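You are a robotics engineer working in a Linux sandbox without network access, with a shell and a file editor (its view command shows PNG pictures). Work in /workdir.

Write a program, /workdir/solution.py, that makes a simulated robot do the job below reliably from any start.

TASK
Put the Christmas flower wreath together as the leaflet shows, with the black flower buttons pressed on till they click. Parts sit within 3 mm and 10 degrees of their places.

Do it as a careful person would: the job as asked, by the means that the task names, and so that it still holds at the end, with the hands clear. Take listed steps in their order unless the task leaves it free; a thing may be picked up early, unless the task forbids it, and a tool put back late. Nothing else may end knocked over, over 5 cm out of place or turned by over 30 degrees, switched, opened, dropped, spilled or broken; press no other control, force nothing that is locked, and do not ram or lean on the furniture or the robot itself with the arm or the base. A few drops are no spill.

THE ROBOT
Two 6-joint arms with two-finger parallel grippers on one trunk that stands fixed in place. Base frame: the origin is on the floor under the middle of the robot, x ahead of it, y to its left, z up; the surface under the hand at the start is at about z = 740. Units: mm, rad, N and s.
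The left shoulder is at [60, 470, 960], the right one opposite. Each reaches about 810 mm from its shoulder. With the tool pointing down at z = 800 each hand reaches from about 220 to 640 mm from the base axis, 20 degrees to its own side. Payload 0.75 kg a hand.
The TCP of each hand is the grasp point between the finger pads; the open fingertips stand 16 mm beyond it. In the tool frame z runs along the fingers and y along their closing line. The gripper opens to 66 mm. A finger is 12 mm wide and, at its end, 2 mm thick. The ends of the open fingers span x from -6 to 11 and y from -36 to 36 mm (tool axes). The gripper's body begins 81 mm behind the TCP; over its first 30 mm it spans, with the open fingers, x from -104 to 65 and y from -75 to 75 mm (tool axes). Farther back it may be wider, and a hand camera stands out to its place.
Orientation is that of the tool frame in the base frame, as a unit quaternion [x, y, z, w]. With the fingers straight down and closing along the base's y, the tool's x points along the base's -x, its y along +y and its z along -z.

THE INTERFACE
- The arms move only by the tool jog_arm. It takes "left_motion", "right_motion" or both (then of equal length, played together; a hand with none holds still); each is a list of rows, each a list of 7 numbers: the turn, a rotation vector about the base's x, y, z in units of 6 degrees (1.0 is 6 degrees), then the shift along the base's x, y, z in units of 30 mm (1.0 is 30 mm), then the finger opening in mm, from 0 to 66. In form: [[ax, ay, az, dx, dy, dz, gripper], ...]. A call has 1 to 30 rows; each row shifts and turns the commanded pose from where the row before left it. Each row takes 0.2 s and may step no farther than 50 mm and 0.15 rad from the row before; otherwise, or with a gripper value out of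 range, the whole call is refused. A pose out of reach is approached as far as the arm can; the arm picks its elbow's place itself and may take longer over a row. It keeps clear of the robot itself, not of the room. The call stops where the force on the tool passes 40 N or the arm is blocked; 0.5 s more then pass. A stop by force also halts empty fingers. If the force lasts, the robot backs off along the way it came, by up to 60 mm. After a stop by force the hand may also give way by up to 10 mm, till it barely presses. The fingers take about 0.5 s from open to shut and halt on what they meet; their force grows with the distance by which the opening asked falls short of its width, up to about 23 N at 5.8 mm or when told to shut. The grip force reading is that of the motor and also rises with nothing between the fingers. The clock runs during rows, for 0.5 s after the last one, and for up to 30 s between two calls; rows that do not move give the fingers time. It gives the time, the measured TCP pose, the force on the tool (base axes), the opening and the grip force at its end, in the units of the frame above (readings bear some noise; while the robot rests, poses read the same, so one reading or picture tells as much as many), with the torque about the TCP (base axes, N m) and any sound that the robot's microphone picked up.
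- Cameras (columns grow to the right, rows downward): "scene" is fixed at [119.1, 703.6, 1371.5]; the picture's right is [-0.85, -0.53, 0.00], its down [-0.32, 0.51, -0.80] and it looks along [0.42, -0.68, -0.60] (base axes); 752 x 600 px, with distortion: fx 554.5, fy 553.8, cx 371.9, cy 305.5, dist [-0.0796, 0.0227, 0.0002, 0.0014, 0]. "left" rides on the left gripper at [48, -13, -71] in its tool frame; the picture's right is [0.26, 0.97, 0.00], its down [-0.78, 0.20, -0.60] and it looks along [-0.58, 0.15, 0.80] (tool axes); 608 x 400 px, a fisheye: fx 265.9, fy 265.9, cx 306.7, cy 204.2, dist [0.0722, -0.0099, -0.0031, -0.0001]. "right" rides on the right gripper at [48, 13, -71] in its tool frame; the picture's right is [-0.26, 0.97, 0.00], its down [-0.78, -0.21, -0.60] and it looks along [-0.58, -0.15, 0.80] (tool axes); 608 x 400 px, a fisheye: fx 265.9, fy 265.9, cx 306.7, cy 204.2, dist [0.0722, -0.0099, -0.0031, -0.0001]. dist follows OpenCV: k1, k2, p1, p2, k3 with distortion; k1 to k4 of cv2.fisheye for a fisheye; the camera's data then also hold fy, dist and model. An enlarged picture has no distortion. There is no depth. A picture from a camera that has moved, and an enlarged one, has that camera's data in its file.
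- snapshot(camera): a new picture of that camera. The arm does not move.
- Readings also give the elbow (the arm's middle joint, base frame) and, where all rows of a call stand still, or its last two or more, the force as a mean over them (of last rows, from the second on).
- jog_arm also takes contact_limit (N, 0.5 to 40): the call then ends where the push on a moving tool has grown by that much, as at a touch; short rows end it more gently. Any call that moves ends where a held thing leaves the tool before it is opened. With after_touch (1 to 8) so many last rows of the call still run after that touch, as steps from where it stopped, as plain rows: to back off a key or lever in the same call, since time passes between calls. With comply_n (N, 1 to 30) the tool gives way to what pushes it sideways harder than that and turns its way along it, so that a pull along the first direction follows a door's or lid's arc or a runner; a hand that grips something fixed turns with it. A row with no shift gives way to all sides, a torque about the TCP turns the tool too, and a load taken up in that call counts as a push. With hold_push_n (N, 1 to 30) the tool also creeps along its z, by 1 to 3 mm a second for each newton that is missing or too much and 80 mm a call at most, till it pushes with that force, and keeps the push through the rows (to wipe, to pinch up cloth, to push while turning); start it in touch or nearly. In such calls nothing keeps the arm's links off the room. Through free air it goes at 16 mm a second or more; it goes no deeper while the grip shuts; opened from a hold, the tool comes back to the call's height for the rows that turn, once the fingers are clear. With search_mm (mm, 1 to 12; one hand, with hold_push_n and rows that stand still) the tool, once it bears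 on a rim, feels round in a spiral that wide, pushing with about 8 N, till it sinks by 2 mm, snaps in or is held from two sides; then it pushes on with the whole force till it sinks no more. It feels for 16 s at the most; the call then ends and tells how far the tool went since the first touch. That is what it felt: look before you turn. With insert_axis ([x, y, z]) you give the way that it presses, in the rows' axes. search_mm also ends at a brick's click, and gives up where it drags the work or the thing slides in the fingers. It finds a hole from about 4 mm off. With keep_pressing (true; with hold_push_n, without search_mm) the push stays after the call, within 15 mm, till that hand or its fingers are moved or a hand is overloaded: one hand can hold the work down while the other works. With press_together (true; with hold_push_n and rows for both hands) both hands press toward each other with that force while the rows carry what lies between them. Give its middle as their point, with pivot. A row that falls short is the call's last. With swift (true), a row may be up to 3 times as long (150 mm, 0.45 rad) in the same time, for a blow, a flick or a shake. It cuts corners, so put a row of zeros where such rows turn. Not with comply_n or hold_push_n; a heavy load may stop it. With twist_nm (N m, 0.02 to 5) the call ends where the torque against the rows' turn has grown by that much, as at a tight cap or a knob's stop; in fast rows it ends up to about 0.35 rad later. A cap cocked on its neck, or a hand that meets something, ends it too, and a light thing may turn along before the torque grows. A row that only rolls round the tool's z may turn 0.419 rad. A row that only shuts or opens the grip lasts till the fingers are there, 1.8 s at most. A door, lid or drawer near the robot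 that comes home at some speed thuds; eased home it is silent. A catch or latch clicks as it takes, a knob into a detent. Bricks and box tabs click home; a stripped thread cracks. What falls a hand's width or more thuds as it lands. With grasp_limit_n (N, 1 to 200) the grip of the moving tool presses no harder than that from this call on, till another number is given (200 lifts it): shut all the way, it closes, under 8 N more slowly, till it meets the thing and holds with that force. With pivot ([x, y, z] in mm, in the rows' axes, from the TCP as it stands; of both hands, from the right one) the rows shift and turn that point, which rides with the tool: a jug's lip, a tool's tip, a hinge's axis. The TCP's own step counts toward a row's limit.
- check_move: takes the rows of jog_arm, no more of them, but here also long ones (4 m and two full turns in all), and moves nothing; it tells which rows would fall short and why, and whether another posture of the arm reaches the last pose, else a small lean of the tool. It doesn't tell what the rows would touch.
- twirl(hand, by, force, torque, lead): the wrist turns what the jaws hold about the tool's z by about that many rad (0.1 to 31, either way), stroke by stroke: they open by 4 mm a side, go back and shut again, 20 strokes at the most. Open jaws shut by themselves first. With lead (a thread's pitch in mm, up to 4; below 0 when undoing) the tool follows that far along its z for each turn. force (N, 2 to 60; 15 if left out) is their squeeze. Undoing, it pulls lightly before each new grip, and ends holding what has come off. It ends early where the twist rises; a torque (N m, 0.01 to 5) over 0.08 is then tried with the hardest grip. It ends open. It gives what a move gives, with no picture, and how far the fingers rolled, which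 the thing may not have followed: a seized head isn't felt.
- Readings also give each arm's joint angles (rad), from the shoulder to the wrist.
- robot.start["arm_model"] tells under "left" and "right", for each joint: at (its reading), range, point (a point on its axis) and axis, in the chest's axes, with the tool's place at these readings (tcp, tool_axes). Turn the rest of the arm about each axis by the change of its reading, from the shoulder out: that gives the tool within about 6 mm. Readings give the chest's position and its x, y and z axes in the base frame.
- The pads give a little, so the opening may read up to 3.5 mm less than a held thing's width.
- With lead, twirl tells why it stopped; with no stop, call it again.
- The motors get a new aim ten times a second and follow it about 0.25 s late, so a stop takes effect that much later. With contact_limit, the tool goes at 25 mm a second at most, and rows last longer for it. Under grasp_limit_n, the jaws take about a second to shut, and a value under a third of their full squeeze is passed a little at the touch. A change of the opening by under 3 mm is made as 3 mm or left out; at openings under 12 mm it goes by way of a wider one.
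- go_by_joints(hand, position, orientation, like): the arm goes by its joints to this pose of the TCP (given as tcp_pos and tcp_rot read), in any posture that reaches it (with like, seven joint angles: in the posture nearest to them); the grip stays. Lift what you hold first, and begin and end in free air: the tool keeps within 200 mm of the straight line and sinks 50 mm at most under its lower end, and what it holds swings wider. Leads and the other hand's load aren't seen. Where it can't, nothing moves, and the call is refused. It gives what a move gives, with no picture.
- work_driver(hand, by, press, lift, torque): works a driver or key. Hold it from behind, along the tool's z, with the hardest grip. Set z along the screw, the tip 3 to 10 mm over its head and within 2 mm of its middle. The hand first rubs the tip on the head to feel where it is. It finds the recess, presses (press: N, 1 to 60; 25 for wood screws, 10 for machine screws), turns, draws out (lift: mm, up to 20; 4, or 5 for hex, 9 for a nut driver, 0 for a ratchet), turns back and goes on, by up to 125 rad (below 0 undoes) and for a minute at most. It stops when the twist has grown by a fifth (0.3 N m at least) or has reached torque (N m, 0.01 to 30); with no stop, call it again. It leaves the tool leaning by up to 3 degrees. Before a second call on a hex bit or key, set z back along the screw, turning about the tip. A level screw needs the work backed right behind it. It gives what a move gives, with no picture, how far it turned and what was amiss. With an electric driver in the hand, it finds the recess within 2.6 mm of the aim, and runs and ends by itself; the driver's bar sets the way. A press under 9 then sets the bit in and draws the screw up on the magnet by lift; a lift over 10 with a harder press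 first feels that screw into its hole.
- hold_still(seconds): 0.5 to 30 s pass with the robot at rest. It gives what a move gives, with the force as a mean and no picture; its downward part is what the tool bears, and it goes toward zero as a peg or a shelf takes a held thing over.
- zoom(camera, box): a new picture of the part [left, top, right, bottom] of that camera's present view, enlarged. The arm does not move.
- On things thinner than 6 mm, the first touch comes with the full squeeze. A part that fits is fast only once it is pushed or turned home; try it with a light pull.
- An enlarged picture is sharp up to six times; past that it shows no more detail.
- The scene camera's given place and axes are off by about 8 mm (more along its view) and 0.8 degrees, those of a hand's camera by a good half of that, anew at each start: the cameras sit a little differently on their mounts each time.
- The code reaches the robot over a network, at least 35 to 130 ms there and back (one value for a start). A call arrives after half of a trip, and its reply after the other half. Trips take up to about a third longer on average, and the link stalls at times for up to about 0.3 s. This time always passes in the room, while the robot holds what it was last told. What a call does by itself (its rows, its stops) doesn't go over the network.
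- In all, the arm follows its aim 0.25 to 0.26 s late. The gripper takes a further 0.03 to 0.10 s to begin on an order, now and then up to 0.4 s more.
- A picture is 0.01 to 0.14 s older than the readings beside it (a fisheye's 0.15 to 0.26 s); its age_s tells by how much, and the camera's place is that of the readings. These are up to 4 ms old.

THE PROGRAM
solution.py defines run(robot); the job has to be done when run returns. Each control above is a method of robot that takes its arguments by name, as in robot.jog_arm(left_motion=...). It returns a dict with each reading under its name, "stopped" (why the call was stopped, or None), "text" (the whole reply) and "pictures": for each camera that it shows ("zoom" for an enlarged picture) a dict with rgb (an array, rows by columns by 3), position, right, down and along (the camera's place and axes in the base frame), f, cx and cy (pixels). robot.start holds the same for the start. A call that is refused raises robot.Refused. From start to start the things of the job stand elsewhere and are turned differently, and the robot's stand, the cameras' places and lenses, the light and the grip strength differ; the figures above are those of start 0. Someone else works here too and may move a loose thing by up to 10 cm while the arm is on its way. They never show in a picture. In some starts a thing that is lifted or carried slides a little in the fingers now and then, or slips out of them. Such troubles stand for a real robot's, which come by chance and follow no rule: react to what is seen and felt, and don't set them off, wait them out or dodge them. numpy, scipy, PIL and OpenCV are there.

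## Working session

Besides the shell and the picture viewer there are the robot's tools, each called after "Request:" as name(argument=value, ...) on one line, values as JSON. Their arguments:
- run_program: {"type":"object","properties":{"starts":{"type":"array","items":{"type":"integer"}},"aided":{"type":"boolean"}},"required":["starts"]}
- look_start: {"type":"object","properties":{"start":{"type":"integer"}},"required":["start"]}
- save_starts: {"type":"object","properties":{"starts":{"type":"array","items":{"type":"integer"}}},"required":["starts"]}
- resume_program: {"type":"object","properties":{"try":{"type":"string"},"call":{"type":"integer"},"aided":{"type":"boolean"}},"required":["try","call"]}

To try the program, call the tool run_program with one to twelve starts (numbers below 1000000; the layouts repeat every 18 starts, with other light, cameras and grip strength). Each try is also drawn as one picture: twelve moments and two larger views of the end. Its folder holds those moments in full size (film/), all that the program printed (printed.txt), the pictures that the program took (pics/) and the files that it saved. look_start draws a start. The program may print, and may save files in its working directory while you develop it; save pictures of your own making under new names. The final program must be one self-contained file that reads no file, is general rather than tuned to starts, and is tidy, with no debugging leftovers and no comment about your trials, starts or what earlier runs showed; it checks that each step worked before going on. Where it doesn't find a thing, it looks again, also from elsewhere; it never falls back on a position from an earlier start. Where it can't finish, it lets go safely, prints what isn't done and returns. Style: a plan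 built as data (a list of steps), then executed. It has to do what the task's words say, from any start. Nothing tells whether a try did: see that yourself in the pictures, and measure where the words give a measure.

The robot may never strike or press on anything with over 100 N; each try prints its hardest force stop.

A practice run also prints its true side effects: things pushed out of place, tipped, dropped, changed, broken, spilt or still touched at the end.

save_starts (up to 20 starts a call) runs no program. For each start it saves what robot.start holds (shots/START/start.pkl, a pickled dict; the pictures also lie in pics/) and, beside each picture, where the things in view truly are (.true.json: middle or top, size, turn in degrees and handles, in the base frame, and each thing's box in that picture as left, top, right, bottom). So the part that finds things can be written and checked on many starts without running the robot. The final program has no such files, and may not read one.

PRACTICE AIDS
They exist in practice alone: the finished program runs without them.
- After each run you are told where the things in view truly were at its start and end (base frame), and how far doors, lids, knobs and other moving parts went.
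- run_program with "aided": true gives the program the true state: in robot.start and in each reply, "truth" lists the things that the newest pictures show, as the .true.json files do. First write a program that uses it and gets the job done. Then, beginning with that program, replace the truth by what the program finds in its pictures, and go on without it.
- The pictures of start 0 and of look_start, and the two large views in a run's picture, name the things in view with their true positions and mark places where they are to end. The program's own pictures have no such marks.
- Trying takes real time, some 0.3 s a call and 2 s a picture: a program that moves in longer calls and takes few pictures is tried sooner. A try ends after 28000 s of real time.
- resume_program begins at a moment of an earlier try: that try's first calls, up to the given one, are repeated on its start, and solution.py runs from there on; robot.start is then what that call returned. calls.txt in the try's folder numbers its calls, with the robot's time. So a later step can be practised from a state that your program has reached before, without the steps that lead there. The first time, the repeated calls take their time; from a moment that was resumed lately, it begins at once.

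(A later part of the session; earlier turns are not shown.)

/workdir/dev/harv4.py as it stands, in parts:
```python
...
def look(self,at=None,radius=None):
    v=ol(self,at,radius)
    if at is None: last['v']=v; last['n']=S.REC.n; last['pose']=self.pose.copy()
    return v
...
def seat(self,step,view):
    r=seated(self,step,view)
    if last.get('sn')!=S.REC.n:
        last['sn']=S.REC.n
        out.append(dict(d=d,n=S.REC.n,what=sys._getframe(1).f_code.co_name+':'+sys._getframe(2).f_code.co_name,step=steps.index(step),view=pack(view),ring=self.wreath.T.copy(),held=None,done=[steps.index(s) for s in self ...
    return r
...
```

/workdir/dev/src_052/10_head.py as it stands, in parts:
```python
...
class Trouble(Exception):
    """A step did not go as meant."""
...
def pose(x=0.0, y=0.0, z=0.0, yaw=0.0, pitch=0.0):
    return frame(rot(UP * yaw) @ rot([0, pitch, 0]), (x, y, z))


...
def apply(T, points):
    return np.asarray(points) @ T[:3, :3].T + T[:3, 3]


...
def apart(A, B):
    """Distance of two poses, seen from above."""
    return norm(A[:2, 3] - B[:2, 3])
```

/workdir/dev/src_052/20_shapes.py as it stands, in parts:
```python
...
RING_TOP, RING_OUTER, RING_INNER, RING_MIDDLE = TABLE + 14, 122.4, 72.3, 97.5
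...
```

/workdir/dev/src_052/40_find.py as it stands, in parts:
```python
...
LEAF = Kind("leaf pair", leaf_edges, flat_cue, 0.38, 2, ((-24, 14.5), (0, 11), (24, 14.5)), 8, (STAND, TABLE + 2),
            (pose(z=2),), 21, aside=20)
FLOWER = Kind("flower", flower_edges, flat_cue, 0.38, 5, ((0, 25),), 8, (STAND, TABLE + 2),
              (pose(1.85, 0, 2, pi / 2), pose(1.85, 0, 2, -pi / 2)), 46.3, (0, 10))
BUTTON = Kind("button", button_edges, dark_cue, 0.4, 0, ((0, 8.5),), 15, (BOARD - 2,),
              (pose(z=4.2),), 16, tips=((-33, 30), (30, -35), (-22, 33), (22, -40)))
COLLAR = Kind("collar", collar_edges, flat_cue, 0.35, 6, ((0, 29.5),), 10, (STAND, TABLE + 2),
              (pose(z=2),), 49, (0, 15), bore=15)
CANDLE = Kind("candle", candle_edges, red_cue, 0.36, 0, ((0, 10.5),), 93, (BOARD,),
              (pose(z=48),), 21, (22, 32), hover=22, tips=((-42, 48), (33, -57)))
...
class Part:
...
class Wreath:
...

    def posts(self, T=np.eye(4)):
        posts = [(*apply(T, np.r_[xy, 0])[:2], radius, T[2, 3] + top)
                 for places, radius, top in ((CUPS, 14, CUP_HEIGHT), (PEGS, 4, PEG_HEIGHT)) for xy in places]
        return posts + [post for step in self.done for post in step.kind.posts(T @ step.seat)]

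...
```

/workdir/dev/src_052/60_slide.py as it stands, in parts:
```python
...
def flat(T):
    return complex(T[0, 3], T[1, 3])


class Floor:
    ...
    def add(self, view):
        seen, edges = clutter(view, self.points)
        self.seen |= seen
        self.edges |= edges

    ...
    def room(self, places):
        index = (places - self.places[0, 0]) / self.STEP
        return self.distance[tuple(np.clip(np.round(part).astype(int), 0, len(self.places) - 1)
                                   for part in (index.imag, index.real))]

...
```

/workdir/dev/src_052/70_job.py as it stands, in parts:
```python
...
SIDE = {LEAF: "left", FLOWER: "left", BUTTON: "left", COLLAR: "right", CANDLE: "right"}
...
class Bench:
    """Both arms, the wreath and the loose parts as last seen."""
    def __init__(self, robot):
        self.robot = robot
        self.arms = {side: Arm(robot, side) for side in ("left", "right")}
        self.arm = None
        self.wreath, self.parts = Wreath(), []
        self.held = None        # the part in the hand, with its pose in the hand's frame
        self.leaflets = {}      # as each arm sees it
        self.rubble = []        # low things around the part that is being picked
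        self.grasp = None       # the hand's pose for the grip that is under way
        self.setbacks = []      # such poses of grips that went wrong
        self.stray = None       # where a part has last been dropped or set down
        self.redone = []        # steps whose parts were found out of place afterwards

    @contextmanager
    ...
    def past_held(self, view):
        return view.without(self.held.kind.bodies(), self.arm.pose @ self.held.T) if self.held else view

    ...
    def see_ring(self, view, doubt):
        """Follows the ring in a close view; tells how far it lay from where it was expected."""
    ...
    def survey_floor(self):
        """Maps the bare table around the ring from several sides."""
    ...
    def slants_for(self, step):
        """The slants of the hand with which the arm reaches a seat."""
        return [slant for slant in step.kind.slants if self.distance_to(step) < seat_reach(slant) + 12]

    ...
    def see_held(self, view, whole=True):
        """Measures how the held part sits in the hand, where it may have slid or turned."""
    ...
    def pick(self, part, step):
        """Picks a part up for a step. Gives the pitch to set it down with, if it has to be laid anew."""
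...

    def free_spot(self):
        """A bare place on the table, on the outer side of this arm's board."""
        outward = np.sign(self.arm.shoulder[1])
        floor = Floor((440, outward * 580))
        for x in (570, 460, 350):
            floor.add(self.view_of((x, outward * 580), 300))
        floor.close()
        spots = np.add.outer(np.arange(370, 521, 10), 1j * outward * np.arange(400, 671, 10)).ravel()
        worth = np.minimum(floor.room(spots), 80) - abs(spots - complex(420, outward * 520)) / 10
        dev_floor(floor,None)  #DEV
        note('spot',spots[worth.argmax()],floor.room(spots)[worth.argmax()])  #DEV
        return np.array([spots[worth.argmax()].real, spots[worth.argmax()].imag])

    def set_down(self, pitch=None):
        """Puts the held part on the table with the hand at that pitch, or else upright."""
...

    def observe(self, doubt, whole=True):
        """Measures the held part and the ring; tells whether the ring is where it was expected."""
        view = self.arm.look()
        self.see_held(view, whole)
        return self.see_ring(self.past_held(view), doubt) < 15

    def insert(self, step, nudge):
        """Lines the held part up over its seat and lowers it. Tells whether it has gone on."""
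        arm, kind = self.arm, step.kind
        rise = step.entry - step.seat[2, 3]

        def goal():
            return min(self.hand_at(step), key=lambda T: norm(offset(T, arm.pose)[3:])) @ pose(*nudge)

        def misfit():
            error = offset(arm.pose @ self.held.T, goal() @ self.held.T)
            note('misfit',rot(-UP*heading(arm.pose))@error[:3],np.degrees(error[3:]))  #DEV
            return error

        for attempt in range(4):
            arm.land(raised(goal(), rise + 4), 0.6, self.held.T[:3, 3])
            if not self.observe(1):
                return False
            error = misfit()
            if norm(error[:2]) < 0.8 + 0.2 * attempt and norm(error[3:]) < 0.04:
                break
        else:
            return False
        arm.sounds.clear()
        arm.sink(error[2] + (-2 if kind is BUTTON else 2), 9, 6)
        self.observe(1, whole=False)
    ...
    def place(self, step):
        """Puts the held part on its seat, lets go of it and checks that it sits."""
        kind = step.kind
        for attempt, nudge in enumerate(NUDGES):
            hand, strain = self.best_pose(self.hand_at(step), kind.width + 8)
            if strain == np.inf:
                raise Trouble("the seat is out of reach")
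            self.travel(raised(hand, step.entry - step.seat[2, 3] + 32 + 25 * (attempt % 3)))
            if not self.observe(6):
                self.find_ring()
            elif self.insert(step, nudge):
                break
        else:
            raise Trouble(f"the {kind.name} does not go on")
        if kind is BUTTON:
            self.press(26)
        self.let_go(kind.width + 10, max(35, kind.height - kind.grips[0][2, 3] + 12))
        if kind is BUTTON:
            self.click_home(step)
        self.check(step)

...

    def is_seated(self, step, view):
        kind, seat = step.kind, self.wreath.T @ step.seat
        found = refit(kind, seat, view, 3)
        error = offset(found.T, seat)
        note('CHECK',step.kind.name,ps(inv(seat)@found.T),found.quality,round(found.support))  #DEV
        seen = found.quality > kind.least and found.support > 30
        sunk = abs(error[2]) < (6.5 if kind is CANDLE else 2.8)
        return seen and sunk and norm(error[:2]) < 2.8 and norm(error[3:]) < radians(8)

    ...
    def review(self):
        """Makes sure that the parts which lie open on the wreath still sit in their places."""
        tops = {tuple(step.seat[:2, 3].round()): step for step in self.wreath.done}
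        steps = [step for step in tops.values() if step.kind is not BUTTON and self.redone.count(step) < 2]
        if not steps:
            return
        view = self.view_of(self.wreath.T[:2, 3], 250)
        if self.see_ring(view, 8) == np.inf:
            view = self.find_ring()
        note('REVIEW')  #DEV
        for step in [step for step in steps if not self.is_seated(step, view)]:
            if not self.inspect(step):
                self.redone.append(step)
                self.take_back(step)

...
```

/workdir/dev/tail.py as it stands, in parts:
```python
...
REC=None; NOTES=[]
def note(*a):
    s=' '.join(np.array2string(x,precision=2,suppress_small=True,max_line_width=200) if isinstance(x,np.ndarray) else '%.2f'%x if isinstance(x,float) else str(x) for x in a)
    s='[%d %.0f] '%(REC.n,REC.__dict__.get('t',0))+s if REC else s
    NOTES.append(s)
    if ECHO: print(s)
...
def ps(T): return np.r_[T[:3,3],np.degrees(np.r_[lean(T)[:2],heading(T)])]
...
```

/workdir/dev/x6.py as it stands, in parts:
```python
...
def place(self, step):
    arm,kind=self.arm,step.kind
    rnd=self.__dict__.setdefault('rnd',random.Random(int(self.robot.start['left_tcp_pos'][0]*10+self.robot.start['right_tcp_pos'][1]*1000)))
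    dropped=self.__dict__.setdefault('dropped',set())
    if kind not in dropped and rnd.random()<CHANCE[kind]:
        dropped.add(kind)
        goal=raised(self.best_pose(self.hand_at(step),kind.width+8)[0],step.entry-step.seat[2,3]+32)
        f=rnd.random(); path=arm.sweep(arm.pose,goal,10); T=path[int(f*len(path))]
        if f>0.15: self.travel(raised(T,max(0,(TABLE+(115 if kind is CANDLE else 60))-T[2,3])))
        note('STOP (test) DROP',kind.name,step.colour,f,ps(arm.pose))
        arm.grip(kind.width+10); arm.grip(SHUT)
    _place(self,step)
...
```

View /tmp/m2.png

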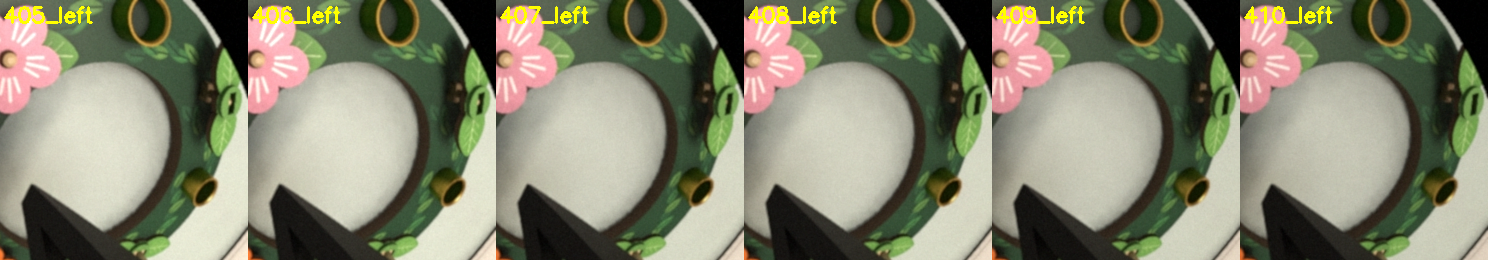

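```bash
cd /workdir; python - <<'EOF'
import re
def sub(f,a,b):
    s=open(f).read(); assert s.count(a)==1,(a,s.count(a)); open(f,'w').write(s.replace(a,b))
J='src/70_job.py'
sub('src/40_find.py','''    def posts(self, T=np.eye(4)):
        posts = [(*apply(T, np.r_[xy''','''    def uncovered(self):
        """The steps whose parts are the topmost on their pegs and cups."""
        return list({tuple(step.seat[:2, 3].round()): step for step in self.done}.values())

    def posts(self, T=np.eye(4)):
        posts = [(*apply(T, np.r_[xy''')
sub(J,'''        self.redone = []        # steps whose parts were found out of place afterwards
''','''        self.doubted = []       # steps whose parts did not show when they were to be covered
        self.redone = []        # steps whose parts were found out of place afterwards
''')
sub(J,'''    def observe(self, doubt, whole=True):
        """Measures the held part and the ring; tells whether the ring is where it was expected."""
        view = self.arm.look()
        self.see_held(view, whole)
        return self.see_ring(self.past_held(view), doubt) < 15
''','''    def observe(self, doubt, whole=True):
        """Measures the held part and the ring. Gives the view, if the ring is where it was expected."""
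        view = self.arm.look()
        self.see_held(view, whole)
        view = self.past_held(view)
        return view if self.see_ring(view, doubt) < 15 else None

    def observe_seat(self, step, doubt):
        """Observes from above a seat, and makes sure that the part which is to be covered is still there."""
        view = self.observe(doubt)
        for base in self.wreath.uncovered() if view else ():
            if apart(base.seat, step.seat) < 1 and self.doubted.count(base) < 2:
                if not self.is_seated(base, view, half_hidden=True):
                    self.doubted.append(base)
                    raise Trouble(f"the {base.kind.name} does not show under the {step.kind.name}")
        return view
''')
sub(J,"            if not self.observe(1):\n","            if not self.observe_seat(step, 1):\n")
sub(J,"            if not self.observe(6):\n","            if not self.observe_seat(step, 6):\n")
sub(J,"    def is_seated(self, step, view):\n","    def is_seated(self, step, view, half_hidden=False):\n")
sub(J,"        seen = found.quality > kind.least and found.support > 30\n","""        quality, support = (0.3, 10) if half_hidden else (kind.least, 30)
        seen = found.quality > quality and found.support > support
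""")
sub(J,'''        tops = {tuple(step.seat[:2, 3].round()): step for step in self.wreath.done}
        steps = [step for step in tops.values() if step.kind is not BUTTON and self.redone.count(step) < 2]
''','''        steps = [step for step in self.wreath.uncovered() if step.kind is not BUTTON and self.redone.count(step) < 2]
''')
EOF
diff -r dev/src_052 src; awk 'length>120' src/*.py | grep -v '#DEV'
cat > dev/x7.py <<'EOF'

# experiment: the robot itself takes a mounted part off, lays it near the ring and forgets that it did
import random
_advance=Bench.advance
def advance(self, todo):
    rnd=self.__dict__.setdefault('rnd',random.Random(int(self.robot.start['left_tcp_pos'][0]*10+self.robot.start['right_tcp_pos'][1]*1000)))
    had=self.__dict__.setdefault('had',set()); kind=todo[0].kind
    under={FLOWER:LEAF,BUTTON:FLOWER,CANDLE:COLLAR}.get(kind)
    if under and kind not in had and (len(todo)<=2 or rnd.random()<0.5):
        bases=[s for s in self.wreath.uncovered() if s.kind is under and self.slants_for(s) and self.arm.side==SIDE[under]]
        if bases:
            had.add(kind); base=rnd.choice(bases); seat=(self.wreath.T@base.seat)[:2,3]
            floor=self.survey_floor(); seat=(self.wreath.T@base.seat)[:2,3]
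            spots=complex(*seat)+np.outer([70,85,100],np.exp(1j*np.arange(24)*pi/12)).ravel()
            r=abs(spots-flat(self.wreath.T)); far=abs(spots-complex(*self.arm.shoulder[:2]))
            ok=((r>RING_OUTER+under.radius+4)&(floor.room(spots)>under.radius+4)|(r<RING_INNER-under.radius-8)&(rnd.random()<0.3))&(far<545)&(far>280)
            ok&=abs(spots-flat(self.wreath.T@pose(135)))>45+under.radius
            if ok.any():
                p=rnd.choice(list(spots[ok])); self.free_spot=lambda:np.array([p.real,p.imag])
            k=self.wreath.done.index(base); self.wreath.done.remove(base)
            part=Part(under,self.wreath.T@base.seat,base.colour,self.arm.side); self.parts.append(part)
            try:
                self.pick(part,base); self.set_down()
                note('STOP (test) MOVED',under.name,seat,self.stray,ps(self.wreath.T)); print('(test) moved',under.name,seat.round(),self.stray.round(),'ring',self.wreath.T[:2,3].round(),'call',REC.n)
                self.parts.pop(); self.stray=None; self.wreath.done.insert(k,base)
            finally: self.__dict__.pop('free_spot',None)
    _advance(self,todo)
Bench.advance=advance
EOF
dev/build.sh x7
```

```text
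diff -r dev/src_052/40_find.py src/40_find.py
243a244,247
>     def uncovered(self):
>         """The steps whose parts are the topmost on their pegs and cups."""
>         return list({tuple(step.seat[:2, 3].round()): step for step in self.done}.values())
> 
diff -r dev/src_052/70_job.py src/70_job.py
54a55
>         self.doubted = []       # steps whose parts did not show when they were to be covered
555c556
<         """Measures the held part and the ring; tells whether the ring is where it was expected."""
---
>         """Measures the held part and the ring. Gives the view, if the ring is where it was expected."""
558c559,570
<         return self.see_ring(self.past_held(view), doubt) < 15
---
>         view = self.past_held(view)
>         return view if self.see_ring(view, doubt) < 15 else None
> 
>     def observe_seat(self, step, doubt):
>         """Observes from above a seat, and makes sure that the part which is to be covered is still there."""
>         view = self.observe(doubt)
>         for base in self.wreath.uncovered() if view else ():
>             if apart(base.seat, step.seat) < 1 and self.doubted.count(base) < 2:
>                 if not self.is_seated(base, view, half_hidden=True):
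>                     self.doubted.append(base)
>                     raise Trouble(f"the {base.kind.name} does not show under the {step.kind.name}")
>         return view
575c587
<             if not self.observe(1):
---
>             if not self.observe_seat(step, 1):
599c611
<             if not self.observe(6):
---
>             if not self.observe_seat(step, 6):
640c652
<     def is_seated(self, step, view):
---
>     def is_seated(self, step, view, half_hidden=False):
645c657,658
<         seen = found.quality > kind.least and found.support > 30
---
>         quality, support = (0.3, 10) if half_hidden else (kind.least, 30)
>         seen = found.quality > quality and found.support > support
679,680c692
<         tops = {tuple(step.seat[:2, 3].round()): step for step in self.wreath.done}
<         steps = [step for step in tops.values() if step.kind is not BUTTON and self.redone.count(step) < 2]
---
>         steps = [step for step in self.wreath.uncovered() if step.kind is not BUTTON and self.redone.count(step) < 2]
2204 solution.py
```

Request:
run_program(starts=[727,612,504,613,513,730,732,628])

```text
start 727: the program ran to its end; ended at 2334 s after 1652 calls; force stops 0; side effects: none; picture: runs/054_start727/film.png
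truly, at the start (base frame, mm): wreath ring middle [479.0, 57.0, 759.0], turned 16.0 degrees; wooden leaf pair middle [412.0, 479.0, 760.0], turned 178.0 degrees; pink wooden flower middle [580.0, 411.0, 760.0], turned 88.0 degrees; holly collar middle [391.0, -186.0, 761.0], turned 120.0 degrees; red battery candle middle [566.0, -151.0, 794.0], turned 90.0 degrees; wooden leaf pair middle [410.0, 415.0, 760.0], turned 178.0 degrees; orange wooden flower middle [505.0, 477.0, 760.0], turned 113.0 degrees; holly collar middle [392.0, -286.0, 761.0], turned 120.0 degrees; red battery candle middle [566.0, -207.0, 794.0], turned 90.0 degrees; wooden leaf pair middle [407.0, 351.0, 760.0], turned 178.0 degrees; teal wooden flower middle [500.0, 349.0, 760.0], turned 138.0 degrees; holly collar middle [481.0, -185.0, 761.0], turned 120.0 degrees; red battery candle middle [566.0, -263.0, 794.0], turned 90.0 degrees; wooden leaf pair middle [405.0, 287.0, 760.0], turned 178.0 degrees; yellow wooden flower middle [573.0, 282.0, 760.0], turned 163.0 degrees; holly collar middle [482.0, -285.0, 761.0], turned 120.0 degrees
truly, at the end (base frame, mm): wreath ring middle [426.0, 24.0, 759.0], turned 96.0 degrees; wooden leaf pair middle [426.0, -74.0, 758.0], turned 146.0 degrees; pink wooden flower middle [512.0, 35.0, 766.0], turned 79.0 degrees; holly collar middle [355.0, -53.0, 759.0], turned 111.0 degrees; red battery candle middle [354.0, -53.0, 801.0], turned 83.0 degrees; wooden leaf pair middle [319.0, 12.0, 758.0], turned -123.0 degrees; orange wooden flower middle [404.0, 118.0, 766.0], turned -120.0 degrees; holly collar middle [340.0, 83.0, 759.0], turned 23.0 degrees; red battery candle middle [491.0, -38.0, 801.0], turned 113.0 degrees; wooden leaf pair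 middle [512.0, 33.0, 758.0], turned 58.0 degrees; teal wooden flower middle [317.0, 12.0, 766.0], turned -173.0 degrees; holly collar middle [476.0, 98.0, 759.0], turned -69.0 degrees; red battery candle middle [340.0, 83.0, 801.0], turned 127.0 degrees; wooden leaf pair middle [405.0, 119.0, 758.0], turned -34.0 degrees; yellow wooden flower middle [428.0, -74.0, 766.0], turned -11.0 degrees; holly collar middle [491.0, -38.0, 759.0], turned -97.0 degrees
(test) moved leaf pair [383.  43.] [450. 670.] ring [477.  72.] call 295
Setback: the leaf pair does not show under the flower.
Setback: the leaf pair does not sit in its place.
(test) moved flower [388. -27.] [420. 600.] ring [432.  61.] call 567
Setback: the flower does not show under the button.
Setback: the flower does not sit in its place.
Setback: the button is not where it was.
Setback: the button is not where it was.
Setback: the button is not between the fingers.
(test) moved collar [401. -54.] [ 380. -470.] ring [446.  33.] call 1288
Setback: the collar does not show under the candle.
Setback: the collar does not sit in its place.
The wreath is complete.

start 612: the program ran to its end; ended at 2067 s after 1434 calls; force stops 0; side effects: none; picture: runs/054_start612/film.png
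truly, at the start (base frame, mm): wreath ring middle [527.0, -50.0, 759.0], turned -88.0 degrees; wooden leaf pair middle [363.0, 386.0, 760.0], turned -171.0 degrees; pink wooden flower middle [541.0, 351.0, 760.0], turned 99.0 degrees; holly collar middle [369.0, -314.0, 761.0], turned 131.0 degrees; red battery candle middle [535.0, -248.0, 794.0], turned 101.0 degrees; wooden leaf pair middle [373.0, 323.0, 760.0], turned -171.0 degrees; orange wooden flower middle [455.0, 402.0, 760.0], turned 124.0 degrees; holly collar middle [388.0, -412.0, 761.0], turned 131.0 degrees; red battery candle middle [545.0, -303.0, 794.0], turned 101.0 degrees; wooden leaf pair middle [383.0, 260.0, 760.0], turned -171.0 degrees; teal wooden flower middle [474.0, 275.0, 760.0], turned 149.0 degrees; holly collar middle [458.0, -297.0, 761.0], turned 131.0 degrees; red battery candle middle [556.0, -358.0, 794.0], turned 101.0 degrees; wooden leaf pair middle [393.0, 196.0, 760.0], turned -171.0 degrees; yellow wooden flower middle [559.0, 223.0, 760.0], turned 174.0 degrees; holly collar middle [477.0, -395.0, 761.0], turned 131.0 degrees
truly, at the end (base frame, mm): wreath ring middle [422.0, -89.0, 759.0], turned -34.0 degrees; wooden leaf pair middle [347.0, -27.0, 758.0], turned 16.0 degrees; pink wooden flower middle [373.0, -162.0, 766.0], turned -123.0 degrees; holly collar middle [409.0, 15.0, 759.0], turned 42.0 degrees; red battery candle middle [333.0, -99.0, 801.0], turned 157.0 degrees; wooden leaf pair middle [481.0, 1.0, 758.0], turned 106.0 degrees; orange wooden flower middle [508.0, -132.0, 766.0], turned 111.0 degrees; holly collar middle [523.0, -60.0, 759.0], turned -48.0 degrees; red battery candle middle [447.0, -175.0, 801.0], turned 36.0 degrees; wooden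 leaf pair middle [375.0, -161.0, 758.0], turned -73.0 degrees; teal wooden flower middle [483.0, 2.0, 766.0], turned 57.0 degrees; holly collar middle [447.0, -175.0, 759.0], turned 162.0 degrees; red battery candle middle [408.0, 15.0, 801.0], turned 111.0 degrees; wooden leaf pair middle [509.0, -133.0, 758.0], turned -163.0 degrees; yellow wooden flower middle [345.0, -28.0, 766.0], turned -141.0 degrees; holly collar middle [332.0, -99.0, 759.0], turned 12.0 degrees
(test) moved leaf pair [320.   6.] [370. 500.] ring [417.  -3.] call 346
Setback: the leaf pair does not show under the flower.
Setback: the leaf pair does not sit in its place.
(test) moved flower [322.   2.] [420. 520.] ring [419.  -8.] call 779
Setback: the flower does not show under the button.
Setback: the flower does not sit in its place.
Setback: the flower is not between the fingers.
(test) moved collar [347. -72.] [432. -72.] ring [442. -51.] call 1180
Setback: the collar does not show under the candle.
Setback: the collar does not sit in its place.
The wreath is complete.

start 504: the program ran to its end; ended at 2438 s after 1641 calls; force stops 0; side effects: none; picture: runs/054_start504/film.png
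truly, at the start (base frame, mm): wreath ring middle [527.0, -50.0, 759.0], turned -88.0 degrees; wooden leaf pair middle [363.0, 386.0, 760.0], turned -171.0 degrees; pink wooden flower middle [541.0, 350.0, 760.0], turned 99.0 degrees; holly collar middle [369.0, -314.0, 761.0], turned 131.0 degrees; red battery candle middle [535.0, -248.0, 794.0], turned 101.0 degrees; wooden leaf pair middle [373.0, 323.0, 760.0], turned -171.0 degrees; orange wooden flower middle [455.0, 402.0, 760.0], turned 124.0 degrees; holly collar middle [388.0, -412.0, 761.0], turned 131.0 degrees; red battery candle middle [545.0, -303.0, 794.0], turned 101.0 degrees; wooden leaf pair middle [383.0, 260.0, 760.0], turned -171.0 degrees; teal wooden flower middle [475.0, 275.0, 760.0], turned 149.0 degrees; holly collar middle [458.0, -297.0, 761.0], turned 131.0 degrees; red battery candle middle [556.0, -358.0, 794.0], turned 101.0 degrees; wooden leaf pair middle [393.0, 196.0, 760.0], turned -171.0 degrees; yellow wooden flower middle [559.0, 222.0, 760.0], turned 174.0 degrees; holly collar middle [476.0, -395.0, 761.0], turned 131.0 degrees
truly, at the end (base frame, mm): wreath ring middle [421.0, -93.0, 759.0], turned -38.0 degrees; wooden leaf pair middle [351.0, -25.0, 758.0], turned 12.0 degrees; pink wooden flower middle [368.0, -159.0, 766.0], turned 88.0 degrees; holly collar middle [440.0, -181.0, 759.0], turned -83.0 degrees; red battery candle middle [440.0, -180.0, 801.0], turned -178.0 degrees; wooden leaf pair middle [487.0, -8.0, 758.0], turned 101.0 degrees; orange wooden flower middle [505.0, -145.0, 766.0], turned -39.0 degrees; holly collar middle [524.0, -72.0, 759.0], turned -52.0 degrees; red battery candle middle [331.0, -96.0, 801.0], turned 43.0 degrees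; wooden leaf pair middle [504.0, -144.0, 758.0], turned 12.0 degrees; teal wooden flower middle [488.0, -7.0, 766.0], turned 53.0 degrees; holly collar middle [331.0, -97.0, 759.0], turned -172.0 degrees; red battery candle middle [416.0, 12.0, 801.0], turned 108.0 degrees; wooden leaf pair middle [368.0, -161.0, 758.0], turned -78.0 degrees; yellow wooden flower middle [350.0, -26.0, 766.0], turned -146.0 degrees; holly collar middle [416.0, 12.0, 759.0], turned -83.0 degrees
Setback: the button is not where it was.
(test) moved flower [363.  21.] [388. 118.] ring [400. -69.] call 898
Setback: the flower does not show under the button.
Setback: the flower does not sit in its place.
(test) moved leaf pair [362.  22.] [480. 500.] ring [400. -67.] call 1049
Setback: the leaf pair does not show under the flower.
Setback: the leaf pair does not sit in its place.
(test) moved collar [ 446. -164.] [ 440. -560.] ring [460. -67.] call 1395
Setback: the collar does not show under the candle.
Setback: the collar does not sit in its place.
The wreath is complete.

start 613: the program ran to its end; ended at 1877 s after 1282 calls; force stops 0; side effects: none; picture: runs/054_start613/film.png
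truly, at the start (base frame, mm): wreath ring middle [434.0, 46.0, 759.0], turned -87.0 degrees; wooden leaf pair middle [305.0, 444.0, 760.0], turned -176.0 degrees; pink wooden flower middle [480.0, 395.0, 760.0], turned 94.0 degrees; holly collar middle [355.0, -251.0, 761.0], turned 133.0 degrees; red battery candle middle [517.0, -177.0, 794.0], turned 103.0 degrees; wooden leaf pair middle [310.0, 380.0, 760.0], turned -176.0 degrees; orange wooden flower middle [398.0, 453.0, 760.0], turned 119.0 degrees; holly collar middle [379.0, -349.0, 761.0], turned 133.0 degrees; red battery candle middle [531.0, -232.0, 794.0], turned 103.0 degrees; wooden leaf pair middle [315.0, 317.0, 760.0], turned -176.0 degrees; teal wooden flower middle [408.0, 325.0, 760.0], turned 144.0 degrees; holly collar middle [443.0, -230.0, 761.0], turned 133.0 degrees; red battery candle middle [544.0, -286.0, 794.0], turned 103.0 degrees; wooden leaf pair middle [320.0, 253.0, 760.0], turned -176.0 degrees; yellow wooden flower middle [488.0, 266.0, 760.0], turned 169.0 degrees; holly collar middle [466.0, -328.0, 761.0], turned 133.0 degrees
truly, at the end (base frame, mm): wreath ring middle [374.0, -22.0, 759.0], turned -152.0 degrees; wooden leaf pair middle [465.0, 13.0, 758.0], turned 80.0 degrees; pink wooden flower middle [333.0, 52.0, 766.0], turned -98.0 degrees; holly collar middle [349.0, -124.0, 759.0], turned -48.0 degrees; red battery candle middle [350.0, -124.0, 801.0], turned 72.0 degrees; wooden leaf pair middle [334.0, 54.0, 758.0], turned -12.0 degrees; orange wooden flower middle [291.0, -77.0, 766.0], turned -152.0 degrees; holly collar middle [471.0, -61.0, 759.0], turned -77.0 degrees; red battery candle middle [286.0, -3.0, 801.0], turned 117.0 degrees; wooden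 leaf pair middle [424.0, -118.0, 758.0], turned -12.0 degrees; teal wooden flower middle [425.0, -119.0, 766.0], turned -61.0 degrees; holly collar middle [286.0, -3.0, 759.0], turned 162.0 degrees; red battery candle middle [471.0, -61.0, 801.0], turned 102.0 degrees; wooden leaf pair middle [293.0, -77.0, 758.0], turned -104.0 degrees; yellow wooden flower middle [466.0, 14.0, 766.0], turned 27.0 degrees; holly collar middle [408.0, 60.0, 759.0], turned -108.0 degrees
(test) moved leaf pair [375.  97.] [301. 140.] ring [468.  69.] call 237
Setback: the leaf pair does not show under the flower.
Setback: the leaf pair does not sit in its place.
(test) moved flower [476. 157.] [379. 183.] ring [474.  59.] call 573
Setback: the flower does not show under the button.
Setback: the flower does not sit in its place.
(test) moved collar [ 351. -125.] [ 277. -167.] ring [381. -32.] call 1053
Setback: the collar does not show under the candle.
Setback: the collar does not sit in its place.
The wreath is complete.

start 513: the program ran to its end; ended at 2175 s after 1504 calls; force stops 0; side effects: none; picture: runs/054_start513/film.png
truly, at the start (base frame, mm): wreath ring middle [528.0, -56.0, 759.0], turned -83.0 degrees; wooden leaf pair middle [367.0, 381.0, 760.0], turned -173.0 degrees; pink wooden flower middle [543.0, 339.0, 760.0], turned 97.0 degrees; holly collar middle [386.0, -289.0, 761.0], turned 117.0 degrees; red battery candle middle [562.0, -263.0, 794.0], turned 87.0 degrees; wooden leaf pair middle [374.0, 318.0, 760.0], turned -173.0 degrees; orange wooden flower middle [460.0, 394.0, 760.0], turned 122.0 degrees; holly collar middle [381.0, -389.0, 761.0], turned 117.0 degrees; red battery candle middle [560.0, -319.0, 794.0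], turned 87.0 degrees; wooden leaf pair middle [382.0, 254.0, 760.0], turned -173.0 degrees; teal wooden flower middle [474.0, 266.0, 760.0], turned 147.0 degrees; holly collar middle [476.0, -293.0, 761.0], turned 117.0 degrees; red battery candle middle [557.0, -375.0, 794.0], turned 87.0 degrees; wooden leaf pair middle [389.0, 191.0, 760.0], turned -173.0 degrees; yellow wooden flower middle [556.0, 210.0, 760.0], turned 172.0 degrees; holly collar middle [471.0, -393.0, 761.0], turned 117.0 degrees
truly, at the end (base frame, mm): wreath ring middle [427.0, -69.0, 759.0], turned -40.0 degrees; wooden leaf pair middle [358.0, 1.0, 758.0], turned 11.0 degrees; pink wooden flower middle [371.0, -136.0, 766.0], turned -129.0 degrees; holly collar middle [424.0, 36.0, 759.0], turned 95.0 degrees; red battery candle middle [337.0, -70.0, 801.0], turned 168.0 degrees; wooden leaf pair middle [495.0, 14.0, 758.0], turned 102.0 degrees; orange wooden flower middle [510.0, -123.0, 766.0], turned -39.0 degrees; holly collar middle [530.0, -51.0, 759.0], turned -55.0 degrees; red battery candle middle [443.0, -157.0, 801.0], turned -147.0 degrees; wooden leaf pair middle [509.0, -122.0, 758.0], turned -169.0 degrees; teal wooden flower middle [496.0, 16.0, 766.0], turned 51.0 degrees; holly collar middle [442.0, -157.0, 759.0], turned 155.0 degrees; red battery candle middle [424.0, 36.0, 801.0], turned 92.0 degrees; wooden leaf pair middle [372.0, -136.0, 758.0], turned -79.0 degrees; yellow wooden flower middle [358.0, 0.0, 766.0], turned -148.0 degrees; holly collar middle [337.0, -70.0, 759.0], turned 65.0 degrees
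(test) moved leaf pair [327.   6.] [370. 500.] ring [424.   8.] call 448
Setback: the leaf pair does not show under the flower.
Setback: the leaf pair does not sit in its place.
(test) moved flower [425.  98.] [328. 124.] ring [432.   1.] call 817
Setback: the flower does not show under the button.
Setback: the flower does not sit in its place.
(test) moved collar [ 447. -160.] [ 490. -660.] ring [438. -63.] call 1270
Setback: the collar does not show under the candle.
Setback: the collar does not sit in its place.
The wreath is complete.

start 730: the program ran to its end; ended at 2864 s after 1895 calls; force stops 0; side effects: none; picture: runs/054_start730/film.png
truly, at the start (base frame, mm): wreath ring middle [512.0, 94.0, 759.0], turned -12.0 degrees; wooden leaf pair middle [350.0, 526.0, 760.0], turned -180.0 degrees; pink wooden flower middle [520.0, 464.0, 760.0], turned 90.0 degrees; holly collar middle [329.0, -144.0, 761.0], turned 118.0 degrees; red battery candle middle [506.0, -118.0, 794.0], turned 88.0 degrees; wooden leaf pair middle [350.0, 462.0, 760.0], turned -180.0 degrees; orange wooden flower middle [443.0, 527.0, 760.0], turned 115.0 degrees; holly collar middle [325.0, -244.0, 761.0], turned 118.0 degrees; red battery candle middle [503.0, -174.0, 794.0], turned 88.0 degrees; wooden leaf pair middle [350.0, 398.0, 760.0], turned -180.0 degrees; teal wooden flower middle [443.0, 399.0, 760.0], turned 140.0 degrees; holly collar middle [419.0, -148.0, 761.0], turned 118.0 degrees; red battery candle middle [501.0, -230.0, 794.0], turned 88.0 degrees; wooden leaf pair middle [350.0, 334.0, 760.0], turned -180.0 degrees; yellow wooden flower middle [518.0, 334.0, 760.0], turned 165.0 degrees; holly collar middle [415.0, -248.0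, 761.0], turned 118.0 degrees
truly, at the end (base frame, mm): wreath ring middle [365.0, 69.0, 759.0], turned -169.0 degrees; wooden leaf pair middle [349.0, 154.0, 758.0], turned 151.0 degrees; pink wooden flower middle [348.0, 155.0, 766.0], turned 100.0 degrees; holly collar middle [287.0, 113.0, 759.0], turned 26.0 degrees; red battery candle middle [420.0, -403.0, 787.0], turned -25.0 degrees; wooden leaf pair middle [462.0, 78.0, 758.0], turned 62.0 degrees; orange wooden flower middle [274.0, 39.0, 766.0], turned -23.0 degrees; holly collar middle [433.0, -511.0, 745.0], turned 59.0 degrees; red battery candle middle [286.0, 112.0, 801.0], turned 129.0 degrees; wooden leaf pair middle [386.0, -36.0, 758.0], turned -29.0 degrees; teal wooden flower middle [386.0, -35.0, 766.0], turned 138.0 degrees; holly collar middle [421.0, 139.0, 759.0], turned -65.0 degrees; red battery candle middle [421.0, 139.0, 801.0], turned 160.0 degrees; wooden leaf pair middle [273.0, 40.0, 758.0], turned 62.0 degrees; yellow wooden flower middle [463.0, 79.0, 766.0], turned 84.0 degrees; holly collar middle [314.0, -22.0, 759.0], turned 116.0 degrees
(test) moved leaf pair [529. 217.] [486. 143.] ring [465. 143.] call 285
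Setback: the leaf pair does not show under the flower.
Setback: the leaf pair does not sit in its place.
(test) moved flower [417.  58.] [436. 126.] ring [463. 145.] call 579
Setback: the flower does not show under the button.
Setback: the flower does not sit in its place.
(test) moved collar [318. -19.] [ 430. -510.] ring [369.  65.] call 1301
Setback: the collar does not show under the candle.
Setback: the collar does not sit in its place.
Setback: the ring cannot be brought within reach.
Setback: the ring cannot be brought within reach.
Setback: the ring cannot be brought within reach.
Setback: the ring cannot be brought within reach.
Setback: the ring cannot be brought within reach.
Setback: the ring cannot be brought within reach.
Setback: the ring cannot be brought within reach.
Setback: the ring cannot be brought within reach.
Setback: the ring cannot be brought within reach.
Setback: the ring cannot be brought within reach.
Setback: the ring cannot be brought within reach.
Setback: the ring cannot be brought within reach.
Setback: the ring cannot be brought within reach.
Setback: the ring cannot be brought within reach.
Stopped, because the ring cannot be brought within reach.
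Not mounted: a collar
Not mounted: a candle

start 732: the program ran to its end; ended at 2294 s after 1510 calls; force stops 0; side effects: none; picture: runs/054_start732/film.png
truly, at the start (base frame, mm): wreath ring middle [540.0, -39.0, 759.0], turned 84.0 degrees; wooden leaf pair middle [432.0, 373.0, 760.0], turned 175.0 degrees; pink wooden flower middle [595.0, 295.0, 760.0], turned 85.0 degrees; holly collar middle [373.0, -304.0, 761.0], turned 127.0 degrees; red battery candle middle [543.0, -250.0, 794.0], turned 97.0 degrees; wooden leaf pair middle [426.0, 309.0, 760.0], turned 175.0 degrees; orange wooden flower middle [525.0, 365.0, 760.0], turned 110.0 degrees; holly collar middle [384.0, -403.0, 761.0], turned 127.0 degrees; red battery candle middle [549.0, -306.0, 794.0], turned 97.0 degrees; wooden leaf pair middle [420.0, 245.0, 760.0], turned 175.0 degrees; teal wooden flower middle [512.0, 238.0, 760.0], turned 135.0 degrees; holly collar middle [462.0, -294.0, 761.0], turned 127.0 degrees; red battery candle middle [556.0, -361.0, 794.0], turned 97.0 degrees; wooden leaf pair middle [414.0, 182.0, 760.0], turned 175.0 degrees; yellow wooden flower middle [581.0, 166.0, 760.0], turned 160.0 degrees; holly collar middle [474.0, -393.0, 761.0], turned 127.0 degrees
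truly, at the end (base frame, mm): wreath ring middle [425.0, -91.0, 759.0], turned 89.0 degrees; wooden leaf pair middle [415.0, 6.0, 758.0], turned 140.0 degrees; pink wooden flower middle [510.0, -91.0, 766.0], turned 144.0 degrees; holly collar middle [344.0, -159.0, 759.0], turned 164.0 degrees; red battery candle middle [482.0, -160.0, 801.0], turned 68.0 degrees; wooden leaf pair middle [317.0, -90.0, 758.0], turned 50.0 degrees; orange wooden flower middle [415.0, 7.0, 766.0], turned 90.0 degrees; holly collar middle [483.0, -22.0, 759.0], turned 44.0 degrees; red battery candle middle [345.0, -159.0, 801.0], turned 157.0 degrees; wooden leaf pair middle [413.0, -188.0, 758.0], turned -40.0 degrees; teal wooden flower middle [318.0, -89.0, 766.0], turned 36.0 degrees; holly collar middle [346.0, -22.0, 759.0], turned -165.0 degrees; red battery candle middle [346.0, -22.0, 801.0], turned 112.0 degrees; wooden leaf pair middle [511.0, -92.0, 758.0], turned 50.0 degrees; yellow wooden flower middle [413.0, -190.0, 766.0], turned -90.0 degrees; holly collar middle [482.0, -161.0, 759.0], turned 75.0 degrees
(test) moved flower [359.  36.] [324.  96.] ring [442. -15.] call 547
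Setback: the flower does not show under the button.
Setback: the flower does not sit in its place.
(test) moved leaf pair [360.  37.] [490. 490.] ring [442. -15.] call 670
Setback: the leaf pair does not show under the flower.
Setback: the leaf pair does not sit in its place.
Setback: what looked like a button is none.
(test) moved collar [ 484. -158.] [ 420. -560.] ring [416. -89.] call 1283
Setback: the collar does not show under the candle.
Setback: the collar does not sit in its place.
The wreath is complete.

start 628: the program ran to its end; ended at 2079 s after 1465 calls; force stops 0; side effects: none; picture: runs/054_start628/film.png
truly, at the start (base frame, mm): wreath ring middle [459.0, 76.0, 759.0], turned 84.0 degrees; wooden leaf pair middle [400.0, 476.0, 760.0], turned -180.0 degrees; pink wooden flower middle [570.0, 414.0, 760.0], turned 90.0 degrees; holly collar middle [371.0, -191.0, 761.0], turned 121.0 degrees; red battery candle middle [545.0, -154.0, 794.0], turned 91.0 degrees; wooden leaf pair middle [400.0, 412.0, 760.0], turned -180.0 degrees; orange wooden flower middle [493.0, 477.0, 760.0], turned 115.0 degrees; holly collar middle [373.0, -291.0, 761.0], turned 121.0 degrees; red battery candle middle [546.0, -210.0, 794.0], turned 91.0 degrees; wooden leaf pair middle [400.0, 348.0, 760.0], turned -180.0 degrees; teal wooden flower middle [493.0, 349.0, 760.0], turned 140.0 degrees; holly collar middle [461.0, -190.0, 761.0], turned 121.0 degrees; red battery candle middle [547.0, -266.0, 794.0], turned 91.0 degrees; wooden leaf pair middle [400.0, 284.0, 760.0], turned -180.0 degrees; yellow wooden flower middle [568.0, 284.0, 760.0], turned 165.0 degrees; holly collar middle [463.0, -290.0, 761.0], turned 121.0 degrees
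truly, at the end (base frame, mm): wreath ring middle [419.0, 26.0, 759.0], turned 180.0 degrees; wooden leaf pair middle [418.0, -82.0, 758.0], turned 140.0 degrees; pink wooden flower middle [419.0, 111.0, 766.0], turned -125.0 degrees; holly collar middle [349.0, -53.0, 759.0], turned 165.0 degrees; red battery candle middle [349.0, -53.0, 801.0], turned 149.0 degrees; wooden leaf pair middle [322.0, 16.0, 758.0], turned -130.0 degrees; orange wooden flower middle [320.0, 16.0, 766.0], turned -179.0 degrees; holly collar middle [351.0, 84.0, 759.0], turned 16.0 degrees; red battery candle middle [487.0, -54.0, 801.0], turned 104.0 degrees; wooden leaf pair middle [420.0, 112.0, 758.0], turned -41.0 degrees; teal wooden flower middle [418.0, -84.0, 766.0], turned -90.0 degrees; holly collar middle [488.0, 83.0, 759.0], turned -135.0 degrees; red battery candle middle [351.0, 84.0, 801.0], turned 94.0 degrees; wooden leaf pair middle [516.0, 14.0, 758.0], turned 50.0 degrees; yellow wooden flower middle [517.0, 14.0, 766.0], turned 0.0 degrees; holly collar middle [487.0, -54.0, 759.0], turned -165.0 degrees
(test) moved leaf pair [460. 142.] [373. 192.] ring [450.  45.] call 240
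Setback: the leaf pair does not show under the flower.
Setback: the leaf pair does not sit in its place.
Setback: the flower is not between the fingers.
(test) moved flower [335.  29.] [420. 610.] ring [432.  24.] call 679
Setback: the flower does not show under the button.
Setback: the flower does not sit in its place.
(test) moved collar [351. -58.] [ 420. -520.] ring [420.  11.] call 1299
Setback: the collar does not show under the candle.
Setback: the collar does not sit in its place.
The wreath is complete.
```

```bash
cd /workdir; grep -E 'STEP|plan|TROUBLE|STOP|slid |blind' runs/054_start730/notes.txt | awk -F'[][ ]' '$2>1150' | cut -c1-190 | head -50; ls runs/054_start730/floor* | tail -16 | tr '\n' ' '; python - <<'EOF'
import cv2,glob,numpy as np
fs=sorted(glob.glob('/workdir/runs/054_start730/floor*.png'),key=lambda f:int(f.split('floor')[1][:-4]))
a=cv2.resize(cv2.imread(fs[-1]),None,fx=2,fy=2)
b=cv2.imread(sorted(glob.glob('/workdir/runs/054_start730/film/*'))[-1]); b=cv2.resize(b,(b.shape[1]*a.shape[0]//b.shape[0],a.shape[0]))
cv2.imwrite('/tmp/m1.png',np.hstack([a,b]))
EOF
```

```text
[1184 1843] plan -48.23 1 7 257 -39.11 right [23.31 -5.71  1.05]
[1190 1855] slid [373.92  83.55 754.44   0.02  -0.19 -56.15] [372.68  84.97 -55.74] 51.40
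[1192 1857] slid [373.6   78.72 754.4    0.04   0.25 -36.5 ] [372.75  76.97 -35.74] 51.40
[1194 1859] slid [368.93  71.76 754.65   0.08   0.27 -16.07] [372.81  68.97 -15.74] 51.40
[1196 1861] slid [368.62  71.48 754.9    0.23   0.23 -15.49] [372.81  68.97 -15.74] 51.30
[1200 1864] plan -51.54 2 7 4 -41.81 right [ 2.16 -7.7   0.52]
[1207 1877] slid [370.21  68.51 754.65   0.12  -0.16  -1.25] [370.28  68.34  -0.58] 51.30
[1209 1879] slid [367.17  65.17 754.4    0.04   0.26  13.58] [370.28  64.34  14.42] 51.30
[1211 1880] slid [367.15  65.26 754.47   0.05   0.33  14.5 ] [370.28  64.34  14.42] 51.20
[1215 1884] plan -53.18 3 7 0 inf None 0
[1215 1884] STEP candle None [-68.94  68.94   0.     0.     0.   135.  ] 626.24
[1301 2029] STOP (test) MOVED collar [318.31 -18.75] [ 430. -510.] [368.73  64.7  753.93   0.03   0.06  13.86]
[1313 2047] plan -38.13 2 7 0 inf None 0
[1313 2047] STEP candle None [ 68.94 -68.94   0.     0.     0.   -45.  ] 623.58
[1355 2115] plan -30.17 1 7 18 -19.24 right [0.   0.   1.31]
[1361 2128] slid [370.76  61.16 753.84  -0.24   0.06  32.24] [366.91  65.36  33.42] 51.20
[1363 2130] slid [369.03  65.21 754.02  -0.23   0.2   50.56] [366.91  65.36  52.17] 51.20
[1365 2132] slid [368.91  67.69 753.61  -0.16  -0.18  68.88] [366.91  65.36  70.92] 51.10
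[1367 2133] slid [362.03  66.59 753.67  -0.27   0.2   88.74] [366.91  65.36  89.67] 50.90
[1369 2135] slid [365.3   67.04 753.81  -0.08  -0.03  88.22] [366.91  65.36  89.67] 50.80
[1373 2139] plan -33.27 1 7 2 -20.69 left [-7.99 -0.35  0.26]
[1384 2162] slid [366.58  59.14 753.15   0.39   0.26 100.25] [367.77  57.48 100.59] 50.50
[1386 2164] slid [368.83  57.42 754.39   0.38   0.06 100.01] [367.77  57.48 100.59] 50.50
[1395 2181] plan -34.81 2 7 0 inf None 0
[1395 2181] STEP candle None [68.94 68.94  0.    0.    0.   45.  ] 627.37
[1427 2238] STEP candle None [ -68.94  -68.94    0.      0.      0.   -135.  ] 617.34
[1439 2258] TROUBLE the collar does not show under the candle
[1485 2327] TROUBLE the collar does not sit in its place
[1514 2366] plan -16.65 0 7 466 inf None 0
[1514 2366] TROUBLE the ring cannot be brought within reach
[1543 2404] plan -16.61 0 7 465 inf None 0
[1543 2404] TROUBLE the ring cannot be brought within reach
[1572 2442] plan -16.63 0 7 465 inf None 0
[1572 2442] TROUBLE the ring cannot be brought within reach
[1601 2479] plan -16.62 0 7 465 inf None 0
[1601 2479] TROUBLE the ring cannot be brought within reach
[1630 2517] plan -16.62 0 7 465 inf None 0
[1630 2517] TROUBLE the ring cannot be brought within reach
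[1659 2554] plan -16.65 0 7 464 inf None 0
[1659 2554] TROUBLE the ring cannot be brought within reach
[1688 2592] plan -16.61 0 7 466 inf None 0
[1688 2592] TROUBLE the ring cannot be brought within reach
[1717 2629] plan -16.63 0 7 465 inf None 0
[1717 2629] TROUBLE the ring cannot be brought within reach
[1746 2667] plan -16.66 0 7 464 inf None 0
[1746 2667] TROUBLE the ring cannot be brought within reach
[1775 2704] plan -16.64 0 7 466 inf None 0
[1775 2704] TROUBLE the ring cannot be brought within reach
[1804 2742] plan -16.71 0 7 457 inf None 0
[1804 2742] TROUBLE the ring cannot be brought within reach
runs/054_start730/floor1746.png runs/054_start730/floor1775.png runs/054_start730/floor1804.png runs/054_start730/floor1833.png runs/054_start730/floor1862.png runs/054_start730/floor1891.png runs/054_start730/floor268.png runs/054_start730/floor305.png runs/054_start730/floor430.png runs/054_start730/floor530.png runs/054_start730/floor556.png runs/054_start730/floor600.png runs/054_start730/floor669.png runs/054_start730/floor804.png runs/054_start730/floor873.png runs/054_start730/floor933.png 
```

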